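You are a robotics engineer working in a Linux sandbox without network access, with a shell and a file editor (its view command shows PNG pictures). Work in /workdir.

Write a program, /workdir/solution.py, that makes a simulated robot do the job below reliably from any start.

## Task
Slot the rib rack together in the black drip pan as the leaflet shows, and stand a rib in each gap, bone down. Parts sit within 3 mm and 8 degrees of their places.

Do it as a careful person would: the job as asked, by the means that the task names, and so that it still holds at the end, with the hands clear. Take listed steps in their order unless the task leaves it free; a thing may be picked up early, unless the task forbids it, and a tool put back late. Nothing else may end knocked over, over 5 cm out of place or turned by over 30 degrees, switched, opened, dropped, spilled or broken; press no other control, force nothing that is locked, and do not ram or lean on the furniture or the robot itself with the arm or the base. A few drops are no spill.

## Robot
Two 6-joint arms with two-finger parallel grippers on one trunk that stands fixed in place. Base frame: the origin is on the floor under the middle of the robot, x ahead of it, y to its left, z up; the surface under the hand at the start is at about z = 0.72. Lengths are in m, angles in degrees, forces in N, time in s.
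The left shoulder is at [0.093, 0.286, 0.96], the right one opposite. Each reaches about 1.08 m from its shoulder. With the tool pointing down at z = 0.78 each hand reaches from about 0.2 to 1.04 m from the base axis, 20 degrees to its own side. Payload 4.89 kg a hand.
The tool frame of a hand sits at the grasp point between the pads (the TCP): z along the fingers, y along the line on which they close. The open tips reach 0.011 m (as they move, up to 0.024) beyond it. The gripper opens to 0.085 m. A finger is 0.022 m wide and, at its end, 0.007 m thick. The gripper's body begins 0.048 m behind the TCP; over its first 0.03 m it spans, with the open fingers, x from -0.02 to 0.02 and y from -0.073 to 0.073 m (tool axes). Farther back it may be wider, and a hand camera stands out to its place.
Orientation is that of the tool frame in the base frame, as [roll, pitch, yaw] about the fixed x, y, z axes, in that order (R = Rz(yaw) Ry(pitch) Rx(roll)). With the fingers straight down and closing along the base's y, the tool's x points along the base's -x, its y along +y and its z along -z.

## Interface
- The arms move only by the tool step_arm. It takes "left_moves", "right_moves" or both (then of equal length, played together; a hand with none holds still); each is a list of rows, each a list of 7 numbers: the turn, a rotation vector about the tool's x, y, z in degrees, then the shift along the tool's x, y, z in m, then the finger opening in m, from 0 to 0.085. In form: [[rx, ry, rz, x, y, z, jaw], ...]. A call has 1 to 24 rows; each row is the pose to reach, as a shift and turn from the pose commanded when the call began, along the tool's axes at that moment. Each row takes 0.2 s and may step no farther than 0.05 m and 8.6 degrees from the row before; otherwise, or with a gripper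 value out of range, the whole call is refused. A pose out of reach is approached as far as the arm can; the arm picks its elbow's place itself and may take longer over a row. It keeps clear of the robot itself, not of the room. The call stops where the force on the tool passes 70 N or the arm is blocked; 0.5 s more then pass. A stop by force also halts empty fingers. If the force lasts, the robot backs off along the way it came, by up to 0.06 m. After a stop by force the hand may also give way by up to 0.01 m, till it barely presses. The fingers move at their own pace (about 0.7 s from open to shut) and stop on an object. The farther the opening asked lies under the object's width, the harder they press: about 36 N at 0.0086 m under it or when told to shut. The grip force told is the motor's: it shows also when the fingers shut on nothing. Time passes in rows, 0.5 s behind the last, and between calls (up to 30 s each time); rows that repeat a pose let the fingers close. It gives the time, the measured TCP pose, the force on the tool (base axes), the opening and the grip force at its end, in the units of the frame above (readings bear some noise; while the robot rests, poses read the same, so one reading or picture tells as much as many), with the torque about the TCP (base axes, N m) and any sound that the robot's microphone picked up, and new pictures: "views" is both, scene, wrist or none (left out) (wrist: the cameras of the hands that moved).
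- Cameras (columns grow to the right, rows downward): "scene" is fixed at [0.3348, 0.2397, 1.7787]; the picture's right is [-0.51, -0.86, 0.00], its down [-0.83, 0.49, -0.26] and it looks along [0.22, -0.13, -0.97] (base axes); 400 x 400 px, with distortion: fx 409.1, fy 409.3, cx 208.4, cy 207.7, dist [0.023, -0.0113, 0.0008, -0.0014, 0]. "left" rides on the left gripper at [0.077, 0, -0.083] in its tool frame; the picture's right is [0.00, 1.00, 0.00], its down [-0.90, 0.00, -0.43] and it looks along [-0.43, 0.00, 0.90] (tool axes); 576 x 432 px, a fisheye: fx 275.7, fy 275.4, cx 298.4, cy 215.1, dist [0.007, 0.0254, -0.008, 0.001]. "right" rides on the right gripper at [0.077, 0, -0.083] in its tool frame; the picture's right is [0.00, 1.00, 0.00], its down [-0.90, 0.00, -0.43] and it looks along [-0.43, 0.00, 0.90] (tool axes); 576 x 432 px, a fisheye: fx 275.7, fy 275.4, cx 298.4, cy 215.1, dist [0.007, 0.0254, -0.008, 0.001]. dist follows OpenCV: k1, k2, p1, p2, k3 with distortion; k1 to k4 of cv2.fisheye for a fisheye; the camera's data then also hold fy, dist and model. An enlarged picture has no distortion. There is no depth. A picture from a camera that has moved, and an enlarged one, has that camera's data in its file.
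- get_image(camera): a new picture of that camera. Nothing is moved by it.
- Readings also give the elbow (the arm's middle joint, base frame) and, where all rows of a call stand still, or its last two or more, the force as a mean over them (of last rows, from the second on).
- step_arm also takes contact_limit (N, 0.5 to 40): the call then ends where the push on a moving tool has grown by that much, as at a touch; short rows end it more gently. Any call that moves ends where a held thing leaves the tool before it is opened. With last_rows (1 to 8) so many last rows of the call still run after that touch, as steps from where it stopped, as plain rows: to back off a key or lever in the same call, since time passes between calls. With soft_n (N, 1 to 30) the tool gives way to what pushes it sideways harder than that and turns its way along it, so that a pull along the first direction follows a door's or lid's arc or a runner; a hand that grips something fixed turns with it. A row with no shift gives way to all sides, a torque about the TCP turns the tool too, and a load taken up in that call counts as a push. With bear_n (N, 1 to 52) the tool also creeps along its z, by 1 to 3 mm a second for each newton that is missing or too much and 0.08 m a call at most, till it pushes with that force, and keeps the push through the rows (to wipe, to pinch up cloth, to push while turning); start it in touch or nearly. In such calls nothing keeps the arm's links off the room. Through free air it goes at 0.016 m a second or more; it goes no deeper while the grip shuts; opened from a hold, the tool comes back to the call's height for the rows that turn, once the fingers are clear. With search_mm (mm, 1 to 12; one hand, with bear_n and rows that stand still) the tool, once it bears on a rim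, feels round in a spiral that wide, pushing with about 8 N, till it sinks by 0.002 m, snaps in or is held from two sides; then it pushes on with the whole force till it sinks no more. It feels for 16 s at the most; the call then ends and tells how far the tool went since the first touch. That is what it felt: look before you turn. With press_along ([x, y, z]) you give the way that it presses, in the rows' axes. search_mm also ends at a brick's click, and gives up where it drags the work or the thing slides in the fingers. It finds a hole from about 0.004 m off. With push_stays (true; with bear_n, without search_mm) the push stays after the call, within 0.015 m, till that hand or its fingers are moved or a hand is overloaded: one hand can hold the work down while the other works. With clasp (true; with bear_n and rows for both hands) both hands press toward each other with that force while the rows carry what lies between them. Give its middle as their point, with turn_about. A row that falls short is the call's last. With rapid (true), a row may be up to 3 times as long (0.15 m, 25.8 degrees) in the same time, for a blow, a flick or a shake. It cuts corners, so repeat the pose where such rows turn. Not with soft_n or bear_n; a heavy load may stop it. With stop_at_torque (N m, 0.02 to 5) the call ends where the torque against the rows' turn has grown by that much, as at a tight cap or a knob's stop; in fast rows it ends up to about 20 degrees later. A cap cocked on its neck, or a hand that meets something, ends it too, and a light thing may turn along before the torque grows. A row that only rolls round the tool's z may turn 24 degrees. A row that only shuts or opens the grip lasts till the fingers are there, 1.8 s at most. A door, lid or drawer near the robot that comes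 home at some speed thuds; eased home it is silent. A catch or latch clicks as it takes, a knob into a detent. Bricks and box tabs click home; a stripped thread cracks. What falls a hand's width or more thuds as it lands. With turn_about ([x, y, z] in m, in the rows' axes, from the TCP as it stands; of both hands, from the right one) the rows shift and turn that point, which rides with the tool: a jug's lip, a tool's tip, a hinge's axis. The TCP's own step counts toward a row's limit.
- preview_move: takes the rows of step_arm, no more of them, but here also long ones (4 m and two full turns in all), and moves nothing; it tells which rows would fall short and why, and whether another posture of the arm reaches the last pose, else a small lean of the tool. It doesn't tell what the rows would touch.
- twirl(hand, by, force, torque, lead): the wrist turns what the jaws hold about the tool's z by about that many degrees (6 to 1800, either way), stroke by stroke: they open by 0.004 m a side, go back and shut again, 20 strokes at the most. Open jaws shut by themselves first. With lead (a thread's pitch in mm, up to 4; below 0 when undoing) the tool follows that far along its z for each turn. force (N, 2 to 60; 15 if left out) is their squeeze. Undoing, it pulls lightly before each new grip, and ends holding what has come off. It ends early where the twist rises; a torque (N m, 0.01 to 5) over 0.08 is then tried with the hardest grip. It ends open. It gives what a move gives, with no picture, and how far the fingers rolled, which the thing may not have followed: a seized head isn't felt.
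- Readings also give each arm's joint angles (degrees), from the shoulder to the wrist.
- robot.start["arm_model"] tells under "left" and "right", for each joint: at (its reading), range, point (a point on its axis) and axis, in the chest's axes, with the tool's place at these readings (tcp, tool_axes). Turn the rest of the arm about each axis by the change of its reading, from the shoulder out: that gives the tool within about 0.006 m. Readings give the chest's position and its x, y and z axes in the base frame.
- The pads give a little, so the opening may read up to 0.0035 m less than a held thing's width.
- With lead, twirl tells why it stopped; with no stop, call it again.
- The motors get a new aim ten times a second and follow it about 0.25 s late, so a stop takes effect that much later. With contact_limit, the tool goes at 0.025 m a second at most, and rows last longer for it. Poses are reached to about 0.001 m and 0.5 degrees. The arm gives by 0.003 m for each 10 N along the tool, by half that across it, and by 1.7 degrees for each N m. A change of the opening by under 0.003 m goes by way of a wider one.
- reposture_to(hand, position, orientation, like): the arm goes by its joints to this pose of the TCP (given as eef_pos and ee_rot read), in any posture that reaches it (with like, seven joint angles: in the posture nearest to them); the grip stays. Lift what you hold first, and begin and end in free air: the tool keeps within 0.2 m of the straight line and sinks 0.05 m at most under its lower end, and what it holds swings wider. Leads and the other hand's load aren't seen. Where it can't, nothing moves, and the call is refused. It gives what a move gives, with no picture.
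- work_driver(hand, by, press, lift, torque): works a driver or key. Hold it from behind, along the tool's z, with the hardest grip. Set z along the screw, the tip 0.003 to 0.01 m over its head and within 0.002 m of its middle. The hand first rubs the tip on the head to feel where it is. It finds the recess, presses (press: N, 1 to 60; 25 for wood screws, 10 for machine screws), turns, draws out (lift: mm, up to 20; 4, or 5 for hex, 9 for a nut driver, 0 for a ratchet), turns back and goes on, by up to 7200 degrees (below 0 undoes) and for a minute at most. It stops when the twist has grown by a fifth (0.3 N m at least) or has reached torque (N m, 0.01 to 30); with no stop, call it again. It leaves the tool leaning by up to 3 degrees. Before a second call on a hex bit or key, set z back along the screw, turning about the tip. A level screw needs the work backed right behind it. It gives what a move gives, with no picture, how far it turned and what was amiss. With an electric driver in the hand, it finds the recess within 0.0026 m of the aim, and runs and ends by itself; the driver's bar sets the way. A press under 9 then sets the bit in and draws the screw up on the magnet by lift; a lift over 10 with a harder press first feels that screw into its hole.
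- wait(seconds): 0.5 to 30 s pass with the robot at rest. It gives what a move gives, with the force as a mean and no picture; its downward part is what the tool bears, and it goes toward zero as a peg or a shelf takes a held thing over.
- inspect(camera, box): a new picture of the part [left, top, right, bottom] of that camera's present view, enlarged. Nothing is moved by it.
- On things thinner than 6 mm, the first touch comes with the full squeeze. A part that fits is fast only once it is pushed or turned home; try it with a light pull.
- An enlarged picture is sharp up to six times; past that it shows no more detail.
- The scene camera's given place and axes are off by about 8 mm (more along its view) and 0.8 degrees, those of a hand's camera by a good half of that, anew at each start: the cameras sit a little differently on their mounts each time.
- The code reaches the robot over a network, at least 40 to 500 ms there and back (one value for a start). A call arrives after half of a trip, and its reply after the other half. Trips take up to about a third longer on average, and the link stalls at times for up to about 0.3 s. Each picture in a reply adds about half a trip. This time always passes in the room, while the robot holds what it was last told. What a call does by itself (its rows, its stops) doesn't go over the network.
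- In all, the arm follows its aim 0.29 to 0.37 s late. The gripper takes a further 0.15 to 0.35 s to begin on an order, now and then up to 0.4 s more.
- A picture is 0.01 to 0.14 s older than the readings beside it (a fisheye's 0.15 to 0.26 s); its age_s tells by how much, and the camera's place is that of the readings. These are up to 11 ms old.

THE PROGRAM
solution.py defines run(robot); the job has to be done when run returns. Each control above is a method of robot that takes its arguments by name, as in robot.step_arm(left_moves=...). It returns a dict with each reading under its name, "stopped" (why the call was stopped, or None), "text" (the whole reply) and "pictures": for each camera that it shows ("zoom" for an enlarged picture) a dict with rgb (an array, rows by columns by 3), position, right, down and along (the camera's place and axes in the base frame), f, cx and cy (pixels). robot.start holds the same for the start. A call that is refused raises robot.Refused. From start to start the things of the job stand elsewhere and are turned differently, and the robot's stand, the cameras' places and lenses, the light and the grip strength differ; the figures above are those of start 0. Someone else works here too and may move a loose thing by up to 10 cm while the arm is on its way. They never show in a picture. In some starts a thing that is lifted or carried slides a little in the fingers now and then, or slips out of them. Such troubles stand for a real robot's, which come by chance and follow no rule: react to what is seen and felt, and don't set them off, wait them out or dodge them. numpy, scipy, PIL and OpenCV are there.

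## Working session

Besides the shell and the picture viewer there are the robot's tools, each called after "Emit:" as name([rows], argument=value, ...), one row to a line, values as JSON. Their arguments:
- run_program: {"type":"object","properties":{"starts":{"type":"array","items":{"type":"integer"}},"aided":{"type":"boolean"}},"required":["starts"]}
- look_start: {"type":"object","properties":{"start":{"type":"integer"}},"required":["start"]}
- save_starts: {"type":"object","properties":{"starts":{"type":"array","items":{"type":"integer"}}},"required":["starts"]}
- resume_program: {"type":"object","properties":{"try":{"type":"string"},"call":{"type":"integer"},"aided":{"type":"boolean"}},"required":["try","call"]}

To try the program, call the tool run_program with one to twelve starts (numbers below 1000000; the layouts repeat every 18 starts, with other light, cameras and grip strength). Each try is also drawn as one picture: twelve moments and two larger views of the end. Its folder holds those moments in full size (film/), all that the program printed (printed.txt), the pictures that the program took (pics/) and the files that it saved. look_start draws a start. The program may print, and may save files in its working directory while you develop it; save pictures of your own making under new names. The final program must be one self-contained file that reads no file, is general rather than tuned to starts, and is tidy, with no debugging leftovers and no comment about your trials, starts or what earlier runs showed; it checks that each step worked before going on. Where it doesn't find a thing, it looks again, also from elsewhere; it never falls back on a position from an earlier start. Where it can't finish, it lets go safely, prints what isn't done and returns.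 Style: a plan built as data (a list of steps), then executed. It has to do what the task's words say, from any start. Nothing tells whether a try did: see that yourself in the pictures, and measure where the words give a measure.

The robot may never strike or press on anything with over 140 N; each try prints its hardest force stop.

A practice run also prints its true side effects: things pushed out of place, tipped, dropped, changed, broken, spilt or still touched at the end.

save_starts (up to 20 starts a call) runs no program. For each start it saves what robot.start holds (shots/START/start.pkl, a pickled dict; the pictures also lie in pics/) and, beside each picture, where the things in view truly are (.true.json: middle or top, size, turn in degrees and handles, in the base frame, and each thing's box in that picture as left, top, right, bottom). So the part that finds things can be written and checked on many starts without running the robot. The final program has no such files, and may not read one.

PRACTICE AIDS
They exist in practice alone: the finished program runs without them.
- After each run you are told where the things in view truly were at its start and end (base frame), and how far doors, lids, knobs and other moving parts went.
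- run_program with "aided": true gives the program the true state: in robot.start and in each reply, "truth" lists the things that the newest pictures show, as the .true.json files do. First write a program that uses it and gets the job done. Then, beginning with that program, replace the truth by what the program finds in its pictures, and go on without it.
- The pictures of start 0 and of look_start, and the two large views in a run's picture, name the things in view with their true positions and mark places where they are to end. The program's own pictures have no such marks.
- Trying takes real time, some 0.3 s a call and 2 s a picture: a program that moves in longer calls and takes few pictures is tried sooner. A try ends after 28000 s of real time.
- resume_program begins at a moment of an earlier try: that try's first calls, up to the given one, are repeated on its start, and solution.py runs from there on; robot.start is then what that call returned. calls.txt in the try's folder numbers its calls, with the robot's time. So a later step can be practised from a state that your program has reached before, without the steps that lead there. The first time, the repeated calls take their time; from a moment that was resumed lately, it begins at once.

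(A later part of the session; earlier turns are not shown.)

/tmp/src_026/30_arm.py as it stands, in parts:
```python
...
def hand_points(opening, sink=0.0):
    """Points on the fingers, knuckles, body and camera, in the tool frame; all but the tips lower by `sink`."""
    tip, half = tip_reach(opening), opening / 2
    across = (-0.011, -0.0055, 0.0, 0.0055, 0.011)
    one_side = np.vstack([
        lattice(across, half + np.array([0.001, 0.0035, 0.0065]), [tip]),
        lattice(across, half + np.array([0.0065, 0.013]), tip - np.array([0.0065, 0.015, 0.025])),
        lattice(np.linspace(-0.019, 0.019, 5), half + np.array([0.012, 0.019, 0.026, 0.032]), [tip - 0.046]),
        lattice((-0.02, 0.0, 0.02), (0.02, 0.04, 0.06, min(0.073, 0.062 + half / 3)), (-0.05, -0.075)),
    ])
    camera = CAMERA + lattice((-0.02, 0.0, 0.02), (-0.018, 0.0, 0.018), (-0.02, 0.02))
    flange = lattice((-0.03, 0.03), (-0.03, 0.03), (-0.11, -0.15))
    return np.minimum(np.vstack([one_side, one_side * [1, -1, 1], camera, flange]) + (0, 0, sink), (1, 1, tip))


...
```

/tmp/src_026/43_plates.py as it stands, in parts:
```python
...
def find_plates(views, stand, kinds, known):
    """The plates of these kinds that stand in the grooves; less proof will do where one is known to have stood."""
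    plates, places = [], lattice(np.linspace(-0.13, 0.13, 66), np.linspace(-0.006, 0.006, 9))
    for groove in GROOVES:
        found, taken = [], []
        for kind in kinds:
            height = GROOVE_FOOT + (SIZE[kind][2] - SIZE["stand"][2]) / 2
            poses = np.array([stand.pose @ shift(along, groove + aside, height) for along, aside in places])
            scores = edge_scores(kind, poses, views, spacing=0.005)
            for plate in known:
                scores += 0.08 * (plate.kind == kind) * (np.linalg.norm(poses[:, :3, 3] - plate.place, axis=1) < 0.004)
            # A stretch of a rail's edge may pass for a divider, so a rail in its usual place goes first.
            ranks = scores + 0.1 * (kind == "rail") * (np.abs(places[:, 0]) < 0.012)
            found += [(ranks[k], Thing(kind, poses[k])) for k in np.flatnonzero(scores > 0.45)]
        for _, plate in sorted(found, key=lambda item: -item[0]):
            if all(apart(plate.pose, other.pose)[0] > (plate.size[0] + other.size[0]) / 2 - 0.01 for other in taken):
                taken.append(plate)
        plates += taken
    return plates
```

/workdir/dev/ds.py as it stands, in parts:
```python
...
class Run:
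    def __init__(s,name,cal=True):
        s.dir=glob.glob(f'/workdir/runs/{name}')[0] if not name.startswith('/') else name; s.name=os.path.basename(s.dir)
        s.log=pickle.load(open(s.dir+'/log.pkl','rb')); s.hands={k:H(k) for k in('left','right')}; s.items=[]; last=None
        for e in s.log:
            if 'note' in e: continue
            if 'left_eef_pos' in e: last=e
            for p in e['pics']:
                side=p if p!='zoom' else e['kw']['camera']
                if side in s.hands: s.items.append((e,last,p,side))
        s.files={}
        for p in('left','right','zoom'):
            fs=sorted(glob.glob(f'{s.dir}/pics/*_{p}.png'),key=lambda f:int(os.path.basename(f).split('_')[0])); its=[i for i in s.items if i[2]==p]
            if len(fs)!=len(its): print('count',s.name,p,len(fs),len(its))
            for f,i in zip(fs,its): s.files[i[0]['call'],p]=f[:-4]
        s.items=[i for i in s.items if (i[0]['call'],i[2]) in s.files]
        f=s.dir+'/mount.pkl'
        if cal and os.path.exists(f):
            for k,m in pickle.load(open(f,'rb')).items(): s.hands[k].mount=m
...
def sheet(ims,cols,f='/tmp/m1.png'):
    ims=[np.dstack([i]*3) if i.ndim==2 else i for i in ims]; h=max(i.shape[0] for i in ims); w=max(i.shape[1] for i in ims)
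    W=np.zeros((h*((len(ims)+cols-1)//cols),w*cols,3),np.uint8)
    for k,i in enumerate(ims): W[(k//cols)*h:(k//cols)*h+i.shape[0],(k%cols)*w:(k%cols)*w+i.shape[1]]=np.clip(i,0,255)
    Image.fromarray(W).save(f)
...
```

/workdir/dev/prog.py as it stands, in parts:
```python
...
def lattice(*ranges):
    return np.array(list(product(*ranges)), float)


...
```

```bash
cd /workdir; python3 - <<'E'
p='src/43_plates.py'; s=open(p).read()
s=s.replace('ranks = scores + 0.1 * (kind','ranks = scores + 0.2 * (kind')
open(p,'w').write(s)
p='src/30_arm.py'; s=open(p).read()
old=s[s.index('    across = (-0.011'):s.index('        lattice((-0.02, 0.0, 0.02), (0.02, 0.04')]
s=s.replace(old,'''    # The lowest points lie too close together for a plate to pass between them.
    across = np.linspace(-0.011, 0.011, 9)
    one_side = np.vstack([
        lattice(across, half + np.array([0.001, 0.0035, 0.0065]), [tip]),
        lattice(across, half + np.linspace(0.0065, 0.013, 4), [tip - 0.0065]),
        lattice(across[::2], half + np.array([0.0065, 0.013]), tip - np.array([0.015, 0.025])),
        lattice(np.linspace(-0.019, 0.019, 5), half + np.linspace(0.012, 0.032, 8), [tip - 0.046]),
''')
open(p,'w').write(s)
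E
cd dev; export OMP_NUM_THREADS=1 OPENBLAS_NUM_THREADS=1; python3 offline.py > /tmp/reg_new.txt;  diff <(sed 's/ [0-9]*s$//' /tmp/reg_old.txt) <(sed 's/ [0-9]*s$//' /tmp/reg_new.txt); cat /tmp/reg_new.txt; python3 off3.py far 'lean gap' across upside; cd ..; python3 dev/build.py
```

```text
0 [0.71 0.04] l0.2 l1.4 r0.4 r5.0 l0.4 l0.4 [l 160 t28 h-88 3.0] l0.5 | r0.2 r0.2 r0.2 r0.2 2s
1 [ 0.76 -0.01] l0.2 l2.1 r0.4 r5.9 r0.4 r1.5 [l 160 t28 h-82 2.9] r0.4 | r0.2 r0.2 r0.2 r0.6 1s
2 [ 0.76 -0.01] l0.2 l3.4 r0.4 r1.5 l1.5 [l 160 t28 h-109 2.9] r0.4 [l 190 t28 h-84 3.4] r0.4 | r0.2 r0.2 r0.2 r1.5 3s
3 no stand
4 [ 0.76 -0.06] r0.2 r0.9 r0.0 r1.4 r0.4 r2.3 r0.4 | r0.2 r0.2 r0.2 r0.5 0s
5 [ 0.76 -0.06] r0.2 r2.1 r0.0 r2.2 r0.4 r3.2 r0.4 | r0.2 r0.2 r0.2 none[ 1.   -0.26] 1s
6 [ 0.76 -0.01] l0.2 l1.0 r0.4 r3.7 r0.4 r4.8 r1.4 | r0.2 r0.2 r0.2 r0.5 1s
7 [0.76 0.09] l0.2 l0.9 l0.4 l2.8 l0.4 l5.7 l0.4 | l0.2 r0.2 r0.2 r0.2 0s
8 [ 0.76 -0.02] l0.2 r2.1 r0.4 r3.7 r0.4 l0.8 [l 160 t28 h-90 2.9] r0.4 | r0.2 r0.2 r0.2 r0.2 1s
9 [ 0.76 -0.21] r0.2 r0.9 r0.0 r0.0 r0.0 r0.4 r0.0 | r0.2 r0.2 r0.2 r0.2 0s
10 [0.76 0.04] l0.2 l1.3 r1.4 l1.4 l1.4 [l 190 t28 h-93 3.4] l0.4 [l 70 t28 h-93 6.2] l5.2 | r0.2 r0.2 r0.2 r1.4 4s
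11 [ 0.76 -0.11] r0.5 r3.8 r0.4 r2.9 r0.4 r4.8 r1.2 | r0.1 r0.2 r0.2 r0.6 0s
12 [ 0.76 -0.01] l0.2 l2.2 r1.4 r4.2 l3.8 [l 160 t28 h-117 3.9] r1.4 [l 70 t28 h-117 30.0] [l 110 t28 h-92 4.8] | r0.2 r0.2 r0.2 r0.4 3s
13 [ 0.71 -0.11] r0.2 r0.9 r0.0 r1.5 r0.0 r1.5 r0.0 | r0.2 r0.2 r0.2 r0.2 0s
14 [ 0.76 -0.01] r0.2 l2.0 r0.4 r3.7 l0.6 l0.4 [l 70 t28 h-94 3.3] r2.3 | r0.1 r0.2 r1.4 r2.8 2s
15 [0.71 0.04] l0.2 l0.9 r0.4 r5.8 r1.4 l1.4 [l 190 t28 h-90 3.5] l0.5 | r0.1 r0.2 r0.2 r0.5 2s
16 [ 0.76 -0.01] l0.2 l1.7 r1.2 r1.5 r2.3 [l 110 t28 h-110 3.1] r1.5 [l 160 t28 h-110 4.0] r1.5 | r0.2 r0.2 r0.2 r1.4 3s
17 [ 0.76 -0.01] l0.2 l3.2 r0.4 r4.3 l1.1 l0.8 [l 70 t28 h-93 4.1] r3.1 | r0.2 r2.5 r0.2 l2.8 5s
far : r0 r1 r1 r0 r0 pr3 r1 r0 r0 r0 r1 r1 r0 r0 r1 r1 r1 l3 13s
lean gap : r0 r0 r0 r0 r0 r0 r0 r0 r0 r0 r0 r0 r0 r0 r0 r0 r0 r0 8s
across : r0 r0 r0 r0 r0 r0 r0 r0 r0 r0 r0 r0 r0 r0 r0 r0 r0 r0 4s
upside : r0r>2 r0l>2 r2l>1 r0l>2 r0l>2 r0l>2 r0r>2 r0r>2 r0r>2 r0l>3 r2l>2 r0r>2 r0r>2 r0l>1 r0r>2 r1r>2 r0r>2 r0r>2 15s
2097 lines
```

Emit:
run_program(starts=[189,190,191,192,193,194,195,196,197,198,199,200])

```text
start 189: the program ran to its end; ended at 1403 s after 591 calls; force stops 0; side effects: none; picture: runs/027_start189/film.png
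truly, at the start (base frame, m): long slotted rail middle [0.722, -0.011, 0.746], turned 2.0 degrees; long slotted rail middle [0.721, 0.024, 0.746], turned 2.0 degrees; divider plate middle [0.643, 0.055, 0.76], turned 2.0 degrees; divider plate middle [0.795, 0.062, 0.76], turned 2.0 degrees; divider plate middle [0.642, 0.09, 0.76], turned 2.0 degrees; divider plate middle [0.794, 0.097, 0.76], turned 2.0 degrees; divider plate middle [0.64, 0.125, 0.76], turned 2.0 degrees; rubbed beef rib middle [0.626, -0.498, 0.75], turned -87.0 degrees; rubbed beef rib middle [0.589, -0.25, 0.746], turned -76.0 degrees; rubbed beef rib middle [0.721, -0.477, 0.75], turned -72.0 degrees; rubbed beef rib middle [0.946, -0.381, 0.746], turned 96.0 degrees; black drip pan middle [0.76, -0.207, 0.732], turned -90.0 degrees; grooved plate stand middle [0.719, 0.059, 0.73], turned -88.0 degrees; white rib tray middle [0.731, -0.497, 0.727], turned -89.0 degrees
truly, at the end (base frame, m): long slotted rail middle [0.795, -0.208, 0.742], turned -90.0 degrees; long slotted rail middle [0.725, -0.208, 0.742], turned 90.0 degrees; divider plate middle [0.76, -0.098, 0.762], turned 0.0 degrees; divider plate middle [0.76, -0.153, 0.762], turned 0.0 degrees; divider plate middle [0.76, -0.208, 0.762], turned 0.0 degrees; divider plate middle [0.733, 0.074, 0.742], turned -9.0 degrees; divider plate middle [0.76, -0.263, 0.762], turned 0.0 degrees; rubbed beef rib middle [0.626, -0.498, 0.75], turned -87.0 degrees; rubbed beef rib middle [0.589, -0.25, 0.746], turned -76.0 degrees; rubbed beef rib middle [0.721, -0.477, 0.75], turned -72.0 degrees; rubbed beef rib middle [0.946, -0.381, 0.746], turned 96.0 degrees; glaze cup middle [0.68, -0.646, 0.735], turned -90.0 degrees
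truly, parts that move: brown takeaway box lid flap turns from 90 (shut) to 0 (open) degrees: 0 at the start, 0 to 0 on the way, 0 at the end
Stopped: a divider could not be fitted. Not done: divider 5 across the rails; a close look at the ribs; a rib in gap 1; a rib in gap 2; a rib in gap 3; a rib in gap 4; the last look at the ribs; hands clear.

start 190: the program ran to its end; ended at 665 s after 362 calls; force stops 0; side effects: none; picture: runs/027_start190/film.png
truly, at the start (base frame, m): long slotted rail middle [0.743, 0.249, 0.746], turned -3.0 degrees; long slotted rail middle [0.745, 0.284, 0.746], turned -3.0 degrees; divider plate middle [0.671, 0.323, 0.76], turned -3.0 degrees; divider plate middle [0.823, 0.315, 0.76], turned -3.0 degrees; divider plate middle [0.673, 0.358, 0.76], turned -3.0 degrees; divider plate middle [0.825, 0.35, 0.76], turned -3.0 degrees; divider plate middle [0.675, 0.393, 0.76], turned -3.0 degrees; rubbed beef rib middle [0.649, -0.249, 0.75], turned -88.0 degrees; rubbed beef rib middle [0.923, -0.029, 0.746], turned -106.0 degrees; rubbed beef rib middle [0.789, -0.25, 0.75], turned -89.0 degrees; rubbed beef rib middle [0.859, -0.25, 0.75], turned -92.0 degrees; black drip pan middle [0.76, 0.043, 0.732], turned -90.0 degrees; white rib tray middle [0.754, -0.249, 0.727], turned -90.0 degrees; grooved plate stand middle [0.747, 0.319, 0.73], turned -93.0 degrees; glaze cup middle [0.68, -0.396, 0.735], turned -90.0 degrees; slaw cup middle [0.8, -0.396, 0.735], turned -90.0 degrees
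truly, at the end (base frame, m): long slotted rail middle [0.795, 0.042, 0.742], turned 90.0 degrees; long slotted rail middle [0.725, 0.042, 0.742], turned 90.0 degrees; divider plate middle [0.759, 0.152, 0.762], turned 0.0 degrees; divider plate middle [0.76, -0.013, 0.762], turned 0.0 degrees; divider plate middle [0.759, 0.098, 0.762], turned 0.0 degrees; divider plate middle [0.759, -0.068, 0.762], turned 0.0 degrees; divider plate middle [0.76, 0.042, 0.762], turned 0.0 degrees; rubbed beef rib middle [0.761, 0.126, 0.786], turned 0.0 degrees; rubbed beef rib middle [0.762, -0.042, 0.786], turned -180.0 degrees; rubbed beef rib middle [0.761, 0.014, 0.786], turned 0.0 degrees; rubbed beef rib middle [0.762, 0.07, 0.786], turned -180.0 degrees; brown takeaway box left lid wing middle [0.627, -0.593, 0.721], turned to 0.0 degrees (shut 90.0, open 0.0); brown takeaway box left back ear middle [0.617, -0.705, 0.721], turned to 0.0 degrees (shut 90.0, open 0.0); glaze cup middle [0.68, -0.396, 0.735], turned -90.0 degrees
truly, parts that move: brown takeaway box lid flap turns from 90 (shut) to 0 (open) degrees: 0 at the start, 0 to 0 on the way, 0 at the end; brown takeaway box left lid wing turns from 90 (shut) to 0 (open) degrees: 0 at the start, 0 to 0 on the way, 0 at the end; brown takeaway box left back ear turns from 90 (shut) to 0 (open) degrees: 0 at the start, 0 to 0 on the way, 0 at the end

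start 191: the program ran to its end; ended at 775 s after 402 calls; force stops 0; side effects: none; picture: runs/027_start191/film.png
truly, at the start (base frame, m): long slotted rail middle [0.81, 0.09, 0.746], turned -3.0 degrees; long slotted rail middle [0.812, 0.125, 0.746], turned -3.0 degrees; divider plate middle [0.738, 0.164, 0.76], turned -3.0 degrees; divider plate middle [0.89, 0.156, 0.76], turned -3.0 degrees; divider plate middle [0.74, 0.199, 0.76], turned -3.0 degrees; divider plate middle [0.891, 0.191, 0.76], turned -3.0 degrees; divider plate middle [0.742, 0.234, 0.76], turned -3.0 degrees; rubbed beef rib middle [0.618, -0.386, 0.75], turned -89.0 degrees; rubbed beef rib middle [0.931, -0.172, 0.746], turned -91.0 degrees; rubbed beef rib middle [0.719, -0.401, 0.75], turned 59.0 degrees; rubbed beef rib middle [0.848, -0.406, 0.75], turned 91.0 degrees; black drip pan middle [0.76, -0.107, 0.732], turned -90.0 degrees; grooved plate stand middle [0.814, 0.16, 0.73], turned -93.0 degrees; white rib tray middle [0.723, -0.389, 0.727], turned -91.0 degrees
truly, at the end (base frame, m): long slotted rail middle [0.793, -0.108, 0.742], turned 90.0 degrees; long slotted rail middle [0.723, -0.107, 0.742], turned 90.0 degrees; divider plate middle [0.757, 0.003, 0.762], turned 0.0 degrees; divider plate middle [0.758, -0.052, 0.762], turned 0.0 degrees; divider plate middle [0.758, -0.108, 0.762], turned 0.0 degrees; divider plate middle [0.758, -0.162, 0.762], turned 0.0 degrees; divider plate middle [0.758, -0.218, 0.762], turned -1.0 degrees; rubbed beef rib middle [0.758, -0.134, 0.786], turned 0.0 degrees; rubbed beef rib middle [0.757, -0.191, 0.786], turned -180.0 degrees; rubbed beef rib middle [0.759, -0.024, 0.786], turned 0.0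 degrees; rubbed beef rib middle [0.759, -0.079, 0.786], turned -180.0 degrees; glaze cup middle [0.68, -0.546, 0.735], turned -90.0 degrees; brown takeaway box left lid wing middle [0.627, -0.743, 0.721], turned to 0.0 degrees (shut 90.0, open 0.0)
truly, parts that move: brown takeaway box lid flap turns from 90 (shut) to 0 (open) degrees: 0 at the start, 0 to 0 on the way, 0 at the end; brown takeaway box left lid wing turns from 90 (shut) to 0 (open) degrees: 0 at the start, 0 to 0 on the way, 0 at the end; brown takeaway box lid turns from 90 (shut) to 0 (open) degrees: 0 at the start, 0 to 0 on the way, 0 at the end

start 192: the program ran to its end; ended at 751 s after 401 calls; force stops 0; side effects: none; picture: runs/027_start192/film.png
truly, at the start (base frame, m): long slotted rail middle [0.812, 0.207, 0.746], turned -2.0 degrees; long slotted rail middle [0.813, 0.242, 0.746], turned -2.0 degrees; divider plate middle [0.738, 0.279, 0.76], turned -2.0 degrees; divider plate middle [0.89, 0.274, 0.76], turned -2.0 degrees; divider plate middle [0.739, 0.314, 0.76], turned -2.0 degrees; divider plate middle [0.891, 0.309, 0.76], turned -2.0 degrees; divider plate middle [0.74, 0.349, 0.76], turned -2.0 degrees; rubbed beef rib middle [0.645, -0.292, 0.75], turned -88.0 degrees; rubbed beef rib middle [0.73, -0.286, 0.75], turned 99.0 degrees; rubbed beef rib middle [0.943, -0.175, 0.746], turned -2.0 degrees; rubbed beef rib middle [0.855, -0.292, 0.75], turned -92.0 degrees; black drip pan middle [0.76, -0.007, 0.732], turned -90.0 degrees; grooved plate stand middle [0.814, 0.277, 0.73], turned -92.0 degrees; white rib tray middle [0.75, -0.292, 0.727], turned -90.0 degrees; glaze cup middle [0.68, -0.446, 0.735], turned -90.0 degrees
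truly, at the end (base frame, m): long slotted rail middle [0.795, -0.007, 0.742], turned 90.0 degrees; long slotted rail middle [0.725, -0.006, 0.742], turned 90.0 degrees; divider plate middle [0.76, 0.103, 0.762], turned 0.0 degrees; divider plate middle [0.76, -0.061, 0.762], turned 0.0 degrees; divider plate middle [0.76, 0.049, 0.762], turned 0.0 degrees; divider plate middle [0.759, -0.117, 0.762], turned 0.0 degrees; divider plate middle [0.76, -0.007, 0.762], turned 0.0 degrees; rubbed beef rib middle [0.761, 0.022, 0.786], turned 0.0 degrees; rubbed beef rib middle [0.761, 0.076, 0.786], turned 180.0 degrees; rubbed beef rib middle [0.76, -0.09, 0.786], turned 0.0 degrees; rubbed beef rib middle [0.761, -0.035, 0.786], turned -180.0 degrees; brown takeaway box left lid wing middle [0.627, -0.643, 0.721], turned to 0.0 degrees (shut 90.0, open 0.0); glaze cup middle [0.68, -0.446, 0.735], turned -90.0 degrees; brown takeaway box left back ear middle [0.617, -0.755, 0.721], turned to 0.0 degrees (shut 90.0, open 0.0)
truly, parts that move: brown takeaway box lid flap turns from 90 (shut) to 0 (open) degrees: 0 at the start, 0 to 0 on the way, 0 at the end; brown takeaway box left lid wing turns from 90 (shut) to 0 (open) degrees: 0 at the start, 0 to 0 on the way, 0 at the end; brown takeaway box left back ear turns from 90 (shut) to 0 (open) degrees: 0 at the start, 0 to 0 on the way, 0 at the end

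start 193: the program ran to its end; ended at 449 s after 289 calls; force stops 0; side effects: none; picture: runs/027_start193/film.png
truly, at the start (base frame, m): long slotted rail middle [0.766, 0.103, 0.746], turned 8.0 degrees; long slotted rail middle [0.761, 0.137, 0.746], turned 8.0 degrees; divider plate middle [0.681, 0.161, 0.76], turned 8.0 degrees; divider plate middle [0.831, 0.183, 0.76], turned 8.0 degrees; divider plate middle [0.676, 0.196, 0.76], turned 8.0 degrees; divider plate middle [0.826, 0.218, 0.76], turned 8.0 degrees; divider plate middle [0.671, 0.23, 0.76], turned 8.0 degrees; rubbed beef rib middle [0.614, -0.406, 0.75], turned -87.0 degrees; rubbed beef rib middle [0.684, -0.404, 0.75], turned -92.0 degrees; rubbed beef rib middle [0.754, -0.403, 0.75], turned -88.0 degrees; rubbed beef rib middle [0.824, -0.401, 0.75], turned -91.0 degrees; black drip pan middle [0.71, -0.107, 0.732], turned -90.0 degrees; grooved plate stand middle [0.756, 0.172, 0.73], turned -82.0 degrees; white rib tray middle [0.719, -0.404, 0.727], turned -89.0 degrees; glaze cup middle [0.63, -0.546, 0.735], turned -90.0 degrees
truly, at the end (base frame, m): long slotted rail middle [0.745, -0.107, 0.742], turned 90.0 degrees; long slotted rail middle [0.675, -0.107, 0.742], turned 90.0 degrees; divider plate middle [0.71, 0.003, 0.762], turned 0.0 degrees; divider plate middle [0.71, -0.052, 0.762], turned 0.0 degrees; divider plate middle [0.71, -0.106, 0.762], turned 0.0 degrees; divider plate middle [0.711, -0.162, 0.762], turned 0.0 degrees; divider plate middle [0.711, -0.217, 0.762], turned 0.0 degrees; rubbed beef rib middle [0.711, -0.023, 0.786], turned 0.0 degrees; rubbed beef rib middle [0.71, -0.135, 0.786], turned 180.0 degrees; rubbed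 beef rib middle [0.71, -0.079, 0.786], turned 0.0 degrees; rubbed beef rib middle [0.711, -0.191, 0.786], turned 0.0 degrees; glaze cup middle [0.63, -0.546, 0.735], turned -90.0 degrees; brown takeaway box left lid wing middle [0.577, -0.743, 0.721], turned to 0.0 degrees (shut 90.0, open 0.0); brown takeaway box lid flap middle [0.69, -0.643, 0.721], turned to 0.0 degrees (shut 90.0, open 0.0)
truly, parts that move: brown takeaway box lid flap turns from 90 (shut) to 0 (open) degrees: 0 at the start, 0 to 0 on the way, 0 at the end; brown takeaway box left lid wing turns from 90 (shut) to 0 (open) degrees: 0 at the start, 0 to 0 on the way, 0 at the end; brown takeaway box lid turns from 90 (shut) to 0 (open) degrees: 0 at the start, 0 to 0 on the way, 0 at the end; brown takeaway box right lid wing turns from 90 (shut) to 0 (open) degrees: 0 at the start, 0 to 0 on the way, 0 at the end

start 194: the program ran to its end; ended at 676 s after 334 calls; force stops 0; side effects: none; picture: runs/027_start194/film.png
truly, at the start (base frame, m): long slotted rail middle [0.706, 0.202, 0.746], turned -4.0 degrees; long slotted rail middle [0.709, 0.237, 0.746], turned -4.0 degrees; divider plate middle [0.635, 0.277, 0.76], turned -4.0 degrees; divider plate middle [0.787, 0.266, 0.76], turned -4.0 degrees; divider plate middle [0.638, 0.312, 0.76], turned -4.0 degrees; divider plate middle [0.79, 0.301, 0.76], turned -4.0 degrees; divider plate middle [0.641, 0.347, 0.76], turned -4.0 degrees; rubbed beef rib middle [0.627, -0.296, 0.75], turned -88.0 degrees; rubbed beef rib middle [0.77, -0.302, 0.75], turned 23.0 degrees; rubbed beef rib middle [0.929, 0.049, 0.746], turned 73.0 degrees; rubbed beef rib middle [0.959, -0.281, 0.746], turned 109.0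 degrees; grooved plate stand middle [0.711, 0.271, 0.73], turned -94.0 degrees; white rib tray middle [0.732, -0.296, 0.727], turned -90.0 degrees; black drip pan middle [0.76, -0.007, 0.732], turned -90.0 degrees; glaze cup middle [0.68, -0.446, 0.735], turned -90.0 degrees
truly, at the end (base frame, m): long slotted rail middle [0.795, -0.007, 0.742], turned 90.0 degrees; long slotted rail middle [0.725, -0.007, 0.742], turned 90.0 degrees; divider plate middle [0.76, 0.103, 0.762], turned 0.0 degrees; divider plate middle [0.76, 0.048, 0.762], turned 0.0 degrees; divider plate middle [0.759, -0.006, 0.762], turned 0.0 degrees; divider plate middle [0.759, -0.117, 0.762], turned 0.0 degrees; divider plate middle [0.76, -0.062, 0.762], turned 0.0 degrees; rubbed beef rib middle [0.761, 0.021, 0.786], turned 0.0 degrees; rubbed beef rib middle [0.76, 0.076, 0.786], turned 1.0 degrees; rubbed beef rib middle [0.76, -0.09, 0.786], turned 0.0 degrees; rubbed beef rib middle [0.76, -0.034, 0.786], turned 180.0 degrees; brown takeaway box left lid wing middle [0.627, -0.643, 0.721], turned to 0.0 degrees (shut 90.0, open 0.0); glaze cup middle [0.68, -0.446, 0.735], turned -90.0 degrees; brown takeaway box left back ear middle [0.617, -0.755, 0.721], turned to 0.0 degrees (shut 90.0, open 0.0)
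truly, parts that move: brown takeaway box lid flap turns from 90 (shut) to 0 (open) degrees: 0 at the start, 0 to 0 on the way, 0 at the end; brown takeaway box left lid wing turns from 90 (shut) to 0 (open) degrees: 0 at the start, 0 to 0 on the way, 0 at the end; brown takeaway box left back ear turns from 90 (shut) to 0 (open) degrees: 0 at the start, 0 to 0 on the way, 0 at the end; brown takeaway box right lid wing turns from 90 (shut) to 0 (open) degrees: 0 at the start, 0 to 0 on the way, 0 at the end

start 195: the program ran to its end; ended at 826 s after 456 calls; force stops 0; side effects: none; picture: runs/027_start195/film.png
truly, at the start (base frame, m): long slotted rail middle [0.704, 0.237, 0.746], turned 0.0 degrees; long slotted rail middle [0.704, 0.272, 0.746], turned 0.0 degrees; divider plate middle [0.628, 0.308, 0.76], turned 0.0 degrees; divider plate middle [0.78, 0.307, 0.76], turned 0.0 degrees; divider plate middle [0.628, 0.343, 0.76], turned 0.0 degrees; divider plate middle [0.78, 0.342, 0.76], turned 0.0 degrees; divider plate middle [0.629, 0.378, 0.76], turned 0.0 degrees; rubbed beef rib middle [0.584, -0.232, 0.75], turned -93.0 degrees; rubbed beef rib middle [0.654, -0.238, 0.75], turned -98.0 degrees; rubbed beef rib middle [0.875, -0.04, 0.746], turned -121.0 degrees; rubbed beef rib middle [0.753, -0.248, 0.75], turned -49.0 degrees; grooved plate stand middle [0.704, 0.307, 0.73], turned -90.0 degrees; white rib tray middle [0.688, -0.241, 0.727], turned -95.0 degrees; black drip pan middle [0.71, 0.043, 0.732], turned -90.0 degrees; glaze cup middle [0.63, -0.396, 0.735], turned -90.0 degrees; slaw cup middle [0.75, -0.396, 0.735], turned -90.0 degrees
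truly, at the end (base frame, m): long slotted rail middle [0.746, 0.041, 0.742], turned -90.0 degrees; long slotted rail middle [0.676, 0.04, 0.742], turned 90.0 degrees; divider plate middle [0.711, 0.15, 0.762], turned 0.0 degrees; divider plate middle [0.711, 0.096, 0.762], turned 0.0 degrees; divider plate middle [0.711, 0.04, 0.762], turned 0.0 degrees; divider plate middle [0.711, -0.069, 0.762], turned 0.0 degrees; divider plate middle [0.711, -0.015, 0.762], turned 0.0 degrees; rubbed beef rib middle [0.71, 0.012, 0.786], turned 180.0 degrees; rubbed beef rib middle [0.711, 0.069, 0.786], turned 180.0 degrees; rubbed beef rib middle [0.711, -0.043, 0.786], turned -180.0 degrees; rubbed beef rib middle [0.711, 0.124, 0.786], turned 0.0 degrees; brown takeaway box left lid wing middle [0.577, -0.593, 0.721], turned to 0.0 degrees (shut 90.0, open 0.0); brown takeaway box left back ear middle [0.567, -0.705, 0.721], turned to 0.0 degrees (shut 90.0, open 0.0); glaze cup middle [0.63, -0.396, 0.735], turned -90.0 degrees; brown takeaway box lid middle [0.69, -0.596, 0.721], turned to 0.0 degrees (shut 90.0, open 0.0); brown takeaway box lid flap middle [0.69, -0.493, 0.721], turned to 0.0 degrees (shut 90.0, open 0.0)
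truly, parts that move: brown takeaway box lid flap turns from 90 (shut) to 0 (open) degrees: 0 at the start, 0 to 0 on the way, 0 at the end; brown takeaway box left lid wing turns from 90 (shut) to 0 (open) degrees: 0 at the start, 0 to 0 on the way, 0 at the end; brown takeaway box left back ear turns from 90 (shut) to 0 (open) degrees: 0 at the start, 0 to 0 on the way, 0 at the end; brown takeaway box lid turns from 90 (shut) to 0 (open) degrees: 0 at the start, 0 to 0 on the way, 0 at the end

start 196: the program ran to its end; ended at 843 s after 435 calls; force stops 0; side effects: none; picture: runs/027_start196/film.png
truly, at the start (base frame, m): long slotted rail middle [0.804, 0.196, 0.746], turned 5.0 degrees; long slotted rail middle [0.801, 0.23, 0.746], turned 5.0 degrees; divider plate middle [0.722, 0.258, 0.76], turned 5.0 degrees; divider plate middle [0.874, 0.272, 0.76], turned 5.0 degrees; divider plate middle [0.719, 0.293, 0.76], turned 5.0 degrees; divider plate middle [0.87, 0.307, 0.76], turned 5.0 degrees; divider plate middle [0.716, 0.328, 0.76], turned 5.0 degrees; rubbed beef rib middle [0.64, -0.293, 0.75], turned -89.0 degrees; rubbed beef rib middle [0.71, -0.294, 0.75], turned -94.0 degrees; rubbed beef rib middle [0.78, -0.294, 0.75], turned -90.0 degrees; rubbed beef rib middle [0.989, -0.312, 0.746], turned -107.0 degrees; grooved plate stand middle [0.798, 0.265, 0.73], turned -85.0 degrees; white rib tray middle [0.745, -0.294, 0.727], turned -91.0 degrees; glaze cup middle [0.68, -0.446, 0.735], turned -90.0 degrees; black drip pan middle [0.76, -0.007, 0.732], turned -90.0 degrees
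truly, at the end (base frame, m): long slotted rail middle [0.795, -0.007, 0.742], turned 90.0 degrees; long slotted rail middle [0.725, -0.006, 0.742], turned 90.0 degrees; divider plate middle [0.76, 0.103, 0.762], turned 0.0 degrees; divider plate middle [0.759, -0.062, 0.762], turned 0.0 degrees; divider plate middle [0.76, 0.049, 0.762], turned 0.0 degrees; divider plate middle [0.76, -0.116, 0.762], turned 0.0 degrees; divider plate middle [0.76, -0.006, 0.762], turned 0.0 degrees; rubbed beef rib middle [0.76, 0.022, 0.786], turned 0.0 degrees; rubbed beef rib middle [0.761, 0.077, 0.786], turned 179.0 degrees; rubbed beef rib middle [0.76, -0.035, 0.786], turned 0.0 degrees; rubbed beef rib middle [0.759, -0.09, 0.786], turned -180.0 degrees; brown takeaway box left lid wing middle [0.627, -0.643, 0.721], turned to 0.0 degrees (shut 90.0, open 0.0); glaze cup middle [0.68, -0.446, 0.735], turned -90.0 degrees; brown takeaway box left back ear middle [0.617, -0.755, 0.721], turned to 0.0 degrees (shut 90.0, open 0.0)
truly, parts that move: brown takeaway box lid flap turns from 90 (shut) to 0 (open) degrees: 0 at the start, 0 to 0 on the way, 0 at the end; brown takeaway box left lid wing turns from 90 (shut) to 0 (open) degrees: 0 at the start, 0 to 0 on the way, 0 at the end; brown takeaway box left back ear turns from 90 (shut) to 0 (open) degrees: 0 at the start, 0 to 0 on the way, 0 at the end; brown takeaway box lid turns from 90 (shut) to 0 (open) degrees: 0 at the start, 0 to 0 on the way, 0 at the end; brown takeaway box right lid wing turns from 90 (shut) to 0 (open) degrees: 0 at the start, 0 to 0 on the way, 0 at the end

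start 197: the program ran to its end; ended at 701 s after 433 calls; force stops 0; side effects: none; picture: runs/027_start197/film.png
truly, at the start (base frame, m): long slotted rail middle [0.716, 0.207, 0.746], turned -3.0 degrees; long slotted rail middle [0.718, 0.242, 0.746], turned -3.0 degrees; divider plate middle [0.644, 0.281, 0.76], turned -3.0 degrees; divider plate middle [0.795, 0.272, 0.76], turned -3.0 degrees; divider plate middle [0.646, 0.316, 0.76], turned -3.0 degrees; divider plate middle [0.798, 0.307, 0.76], turned -3.0 degrees; divider plate middle [0.648, 0.351, 0.76], turned -3.0 degrees; rubbed beef rib middle [0.684, -0.316, 0.75], turned -101.0 degrees; rubbed beef rib middle [0.913, -0.062, 0.746], turned 101.0 degrees; rubbed beef rib middle [0.808, -0.305, 0.75], turned -88.0 degrees; rubbed beef rib middle [0.865, -0.315, 0.75], turned 95.0 degrees; grooved plate stand middle [0.72, 0.277, 0.73], turned -93.0 degrees; white rib tray middle [0.773, -0.306, 0.727], turned -89.0 degrees; black drip pan middle [0.76, -0.007, 0.732], turned -90.0 degrees; glaze cup middle [0.68, -0.446, 0.735], turned -90.0 degrees; slaw cup middle [0.8, -0.446, 0.735], turned -90.0 degrees
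truly, at the end (base frame, m): long slotted rail middle [0.794, -0.007, 0.742], turned -90.0 degrees; long slotted rail middle [0.724, -0.007, 0.742], turned -90.0 degrees; divider plate middle [0.759, 0.103, 0.762], turned 0.0 degrees; divider plate middle [0.759, 0.048, 0.762], turned 0.0 degrees; divider plate middle [0.759, -0.007, 0.762], turned 0.0 degrees; divider plate middle [0.759, -0.117, 0.762], turned 0.0 degrees; divider plate middle [0.759, -0.062, 0.762], turned 0.0 degrees; rubbed beef rib middle [0.759, 0.076, 0.786], turned 180.0 degrees; rubbed beef rib middle [0.76, -0.09, 0.786], turned -180.0 degrees; rubbed beef rib middle [0.758, -0.036, 0.786], turned -1.0 degrees; rubbed beef rib middle [0.759, 0.02, 0.786], turned -1.0 degrees; brown takeaway box left lid wing middle [0.627, -0.643, 0.721], turned to 0.0 degrees (shut 90.0, open 0.0); glaze cup middle [0.68, -0.446, 0.735], turned -90.0 degrees; brown takeaway box left back ear middle [0.617, -0.755, 0.721], turned to 0.0 degrees (shut 90.0, open 0.0)
truly, parts that move: brown takeaway box lid flap turns from 90 (shut) to 0 (open) degrees: 0 at the start, 0 to 0 on the way, 0 at the end; brown takeaway box left lid wing turns from 90 (shut) to 0 (open) degrees: 0 at the start, 0 to 0 on the way, 0 at the end; brown takeaway box left back ear turns from 90 (shut) to 0 (open) degrees: 0 at the start, 0 to 0 on the way, 0 at the end; brown takeaway box lid turns from 90 (shut) to 0 (open) degrees: 0 at the start, 0 to 0 on the way, 0 at the end; brown takeaway box right lid wing turns from 90 (shut) to 0 (open) degrees: 0 at the start, 0 to 0 on the way, 0 at the end

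start 198: the program ran to its end; ended at 619 s after 345 calls; force stops 0; side effects: none; picture: runs/027_start198/film.png
truly, at the start (base frame, m): long slotted rail middle [0.68, 0.251, 0.746], turned 2.0 degrees; long slotted rail middle [0.678, 0.286, 0.746], turned 2.0 degrees; divider plate middle [0.601, 0.318, 0.76], turned 2.0 degrees; divider plate middle [0.753, 0.324, 0.76], turned 2.0 degrees; divider plate middle [0.6, 0.353, 0.76], turned 2.0 degrees; divider plate middle [0.752, 0.359, 0.76], turned 2.0 degrees; divider plate middle [0.598, 0.388, 0.76], turned 2.0 degrees; rubbed beef rib middle [0.6, -0.238, 0.75], turned -92.0 degrees; rubbed beef rib middle [0.67, -0.243, 0.75], turned -97.0 degrees; rubbed beef rib middle [0.74, -0.248, 0.75], turned -93.0 degrees; rubbed beef rib middle [0.809, -0.253, 0.75], turned -96.0 degrees; white rib tray middle [0.705, -0.245, 0.727], turned -94.0 degrees; black drip pan middle [0.71, 0.043, 0.732], turned -90.0 degrees; grooved plate stand middle [0.677, 0.321, 0.73], turned -88.0 degrees; glaze cup middle [0.63, -0.396, 0.735], turned -90.0 degrees; slaw cup middle [0.75, -0.396, 0.735], turned -90.0 degrees
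truly, at the end (base frame, m): long slotted rail middle [0.745, 0.044, 0.742], turned -90.0 degrees; long slotted rail middle [0.675, 0.044, 0.742], turned -90.0 degrees; divider plate middle [0.71, 0.154, 0.762], turned 0.0 degrees; divider plate middle [0.71, 0.099, 0.762], turned 0.0 degrees; divider plate middle [0.71, 0.044, 0.762], turned 0.0 degrees; divider plate middle [0.711, -0.066, 0.762], turned 0.0 degrees; divider plate middle [0.711, -0.011, 0.762], turned 0.0 degrees; rubbed beef rib middle [0.711, -0.04, 0.786], turned -180.0 degrees; rubbed beef rib middle [0.709, 0.127, 0.786], turned 180.0 degrees; rubbed beef rib middle [0.71, 0.017, 0.786], turned -180.0 degrees; rubbed beef rib middle [0.711, 0.072, 0.786], turned -180.0 degrees; brown takeaway box left lid wing middle [0.577, -0.593, 0.721], turned to 0.0 degrees (shut 90.0, open 0.0); brown takeaway box left back ear middle [0.567, -0.705, 0.721], turned to 0.0 degrees (shut 90.0, open 0.0); glaze cup middle [0.63, -0.396, 0.735], turned -90.0 degrees; brown takeaway box lid middle [0.69, -0.596, 0.721], turned to 0.0 degrees (shut 90.0, open 0.0); brown takeaway box lid flap middle [0.69, -0.493, 0.721], turned to 0.0 degrees (shut 90.0, open 0.0)
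truly, parts that move: brown takeaway box lid flap turns from 90 (shut) to 0 (open) degrees: 0 at the start, 0 to 0 on the way, 0 at the end; brown takeaway box left lid wing turns from 90 (shut) to 0 (open) degrees: 0 at the start, 0 to 0 on the way, 0 at the end; brown takeaway box left back ear turns from 90 (shut) to 0 (open) degrees: 0 at the start, 0 to 0 on the way, 0 at the end; brown takeaway box lid turns from 90 (shut) to 0 (open) degrees: 0 at the start, 0 to 0 on the way, 0 at the end

start 199: the program ran to its end; ended at 735 s after 351 calls; force stops 0; side effects: none; picture: runs/027_start199/film.png
truly, at the start (base frame, m): long slotted rail middle [0.758, 0.204, 0.746], turned 8.0 degrees; long slotted rail middle [0.754, 0.239, 0.746], turned 8.0 degrees; divider plate middle [0.674, 0.264, 0.76], turned 8.0 degrees; divider plate middle [0.825, 0.284, 0.76], turned 8.0 degrees; divider plate middle [0.669, 0.298, 0.76], turned 8.0 degrees; divider plate middle [0.82, 0.318, 0.76], turned 8.0 degrees; divider plate middle [0.665, 0.333, 0.76], turned 8.0 degrees; rubbed beef rib middle [0.594, -0.134, 0.746], turned -112.0 degrees; rubbed beef rib middle [0.684, -0.3, 0.75], turned -93.0 degrees; rubbed beef rib middle [0.754, -0.3, 0.75], turned -89.0 degrees; rubbed beef rib middle [0.951, -0.247, 0.746], turned 82.0 degrees; white rib tray middle [0.719, -0.3, 0.727], turned -90.0 degrees; glaze cup middle [0.68, -0.446, 0.735], turned -90.0 degrees; grooved plate stand middle [0.749, 0.274, 0.73], turned -82.0 degrees; slaw cup middle [0.8, -0.446, 0.735], turned -90.0 degrees; black drip pan middle [0.76, -0.007, 0.732], turned -90.0 degrees
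truly, at the end (base frame, m): long slotted rail middle [0.796, -0.008, 0.742], turned 90.0 degrees; long slotted rail middle [0.726, -0.007, 0.742], turned -90.0 degrees; divider plate middle [0.761, 0.102, 0.762], turned -1.0 degrees; divider plate middle [0.761, 0.048, 0.762], turned -1.0 degrees; divider plate middle [0.761, -0.008, 0.762], turned -1.0 degrees; divider plate middle [0.761, -0.117, 0.762], turned -1.0 degrees; divider plate middle [0.76, -0.062, 0.762], turned -1.0 degrees; rubbed beef rib middle [0.761, 0.076, 0.786], turned 180.0 degrees; rubbed beef rib middle [0.761, -0.034, 0.786], turned 180.0 degrees; rubbed beef rib middle [0.761, 0.021, 0.786], turned 0.0 degrees; rubbed beef rib middle [0.761, -0.092, 0.786], turned 0.0 degrees; brown takeaway box left lid wing middle [0.627, -0.643, 0.721], turned to 0.0 degrees (shut 90.0, open 0.0); glaze cup middle [0.68, -0.446, 0.735], turned -90.0 degrees; brown takeaway box left back ear middle [0.617, -0.755, 0.721], turned to 0.0 degrees (shut 90.0, open 0.0)
truly, parts that move: brown takeaway box lid flap turns from 90 (shut) to 0 (open) degrees: 0 at the start, 0 to 0 on the way, 0 at the end; brown takeaway box left lid wing turns from 90 (shut) to 0 (open) degrees: 0 at the start, 0 to 0 on the way, 0 at the end; brown takeaway box left back ear turns from 90 (shut) to 0 (open) degrees: 0 at the start, 0 to 0 on the way, 0 at the end

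start 200: the program ran to its end; ended at 625 s after 334 calls; force stops 0; side effects: none; picture: runs/027_start200/film.png
truly, at the start (base frame, m): long slotted rail middle [0.775, 0.209, 0.746], turned 6.0 degrees; long slotted rail middle [0.772, 0.244, 0.746], turned 6.0 degrees; divider plate middle [0.692, 0.271, 0.76], turned 6.0 degrees; divider plate middle [0.844, 0.287, 0.76], turned 6.0 degrees; divider plate middle [0.689, 0.306, 0.76], turned 6.0 degrees; divider plate middle [0.84, 0.321, 0.76], turned 6.0 degrees; divider plate middle [0.685, 0.341, 0.76], turned 6.0 degrees; rubbed beef rib middle [0.569, -0.327, 0.746], turned -85.0 degrees; rubbed beef rib middle [0.727, -0.294, 0.75], turned -96.0 degrees; rubbed beef rib middle [0.946, -0.226, 0.746], turned -90.0 degrees; rubbed beef rib middle [0.867, -0.302, 0.75], turned -95.0 degrees; white rib tray middle [0.762, -0.296, 0.727], turned -93.0 degrees; glaze cup middle [0.68, -0.446, 0.735], turned -90.0 degrees; grooved plate stand middle [0.768, 0.279, 0.73], turned -84.0 degrees; black drip pan middle [0.76, -0.007, 0.732], turned -90.0 degrees; slaw cup middle [0.8, -0.446, 0.735], turned -90.0 degrees
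truly, at the end (base frame, m): long slotted rail middle [0.795, -0.006, 0.742], turned 90.0 degrees; long slotted rail middle [0.725, -0.006, 0.742], turned 90.0 degrees; divider plate middle [0.76, 0.104, 0.762], turned 0.0 degrees; divider plate middle [0.76, -0.061, 0.762], turned 0.0 degrees; divider plate middle [0.76, 0.049, 0.762], turned 0.0 degrees; divider plate middle [0.761, -0.116, 0.762], turned 0.0 degrees; divider plate middle [0.76, -0.007, 0.762], turned 0.0 degrees; rubbed beef rib middle [0.759, -0.034, 0.786], turned 0.0 degrees; rubbed beef rib middle [0.76, 0.077, 0.786], turned 180.0 degrees; rubbed beef rib middle [0.758, -0.09, 0.786], turned -180.0 degrees; rubbed beef rib middle [0.759, 0.021, 0.786], turned 180.0 degrees; brown takeaway box left lid wing middle [0.627, -0.643, 0.721], turned to 0.0 degrees (shut 90.0, open 0.0); glaze cup middle [0.68, -0.446, 0.735], turned -90.0 degrees; brown takeaway box left back ear middle [0.617, -0.755, 0.721], turned to 0.0 degrees (shut 90.0, open 0.0)
truly, parts that move: brown takeaway box lid flap turns from 90 (shut) to 0 (open) degrees: 0 at the start, 0 to 0 on the way, 0 at the end; brown takeaway box left lid wing turns from 90 (shut) to 0 (open) degrees: 0 at the start, 0 to 0 on the way, 0 at the end; brown takeaway box left back ear turns from 90 (shut) to 0 (open) degrees: 0 at the start, 0 to 0 on the way, 0 at the end
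```

```bash
cd /workdir/dev; cp ../solution.py /workdir/dev/good_027.txt; cat > ends.py <<'E'
import sys,glob,os,json
from ds import *
ims=[]
for d in sorted(glob.glob('/workdir/runs/'+sys.argv[1])):
    fs=sorted([f for f in glob.glob(d+'/pics/*.png') if 'scene' not in f],key=lambda f:int(os.path.basename(f).split('_')[0]))
    im=np.array(Image.open(fs[-1]).convert('RGB'))[20:290,110:490].copy()
    cv2.putText(im,d.split('start')[1],(5,20),0,0.7,(255,255,0),2); ims.append(im)
sheet(ims,4)
E
python3 ends.py '027_*'
```

```text
(no output)
```

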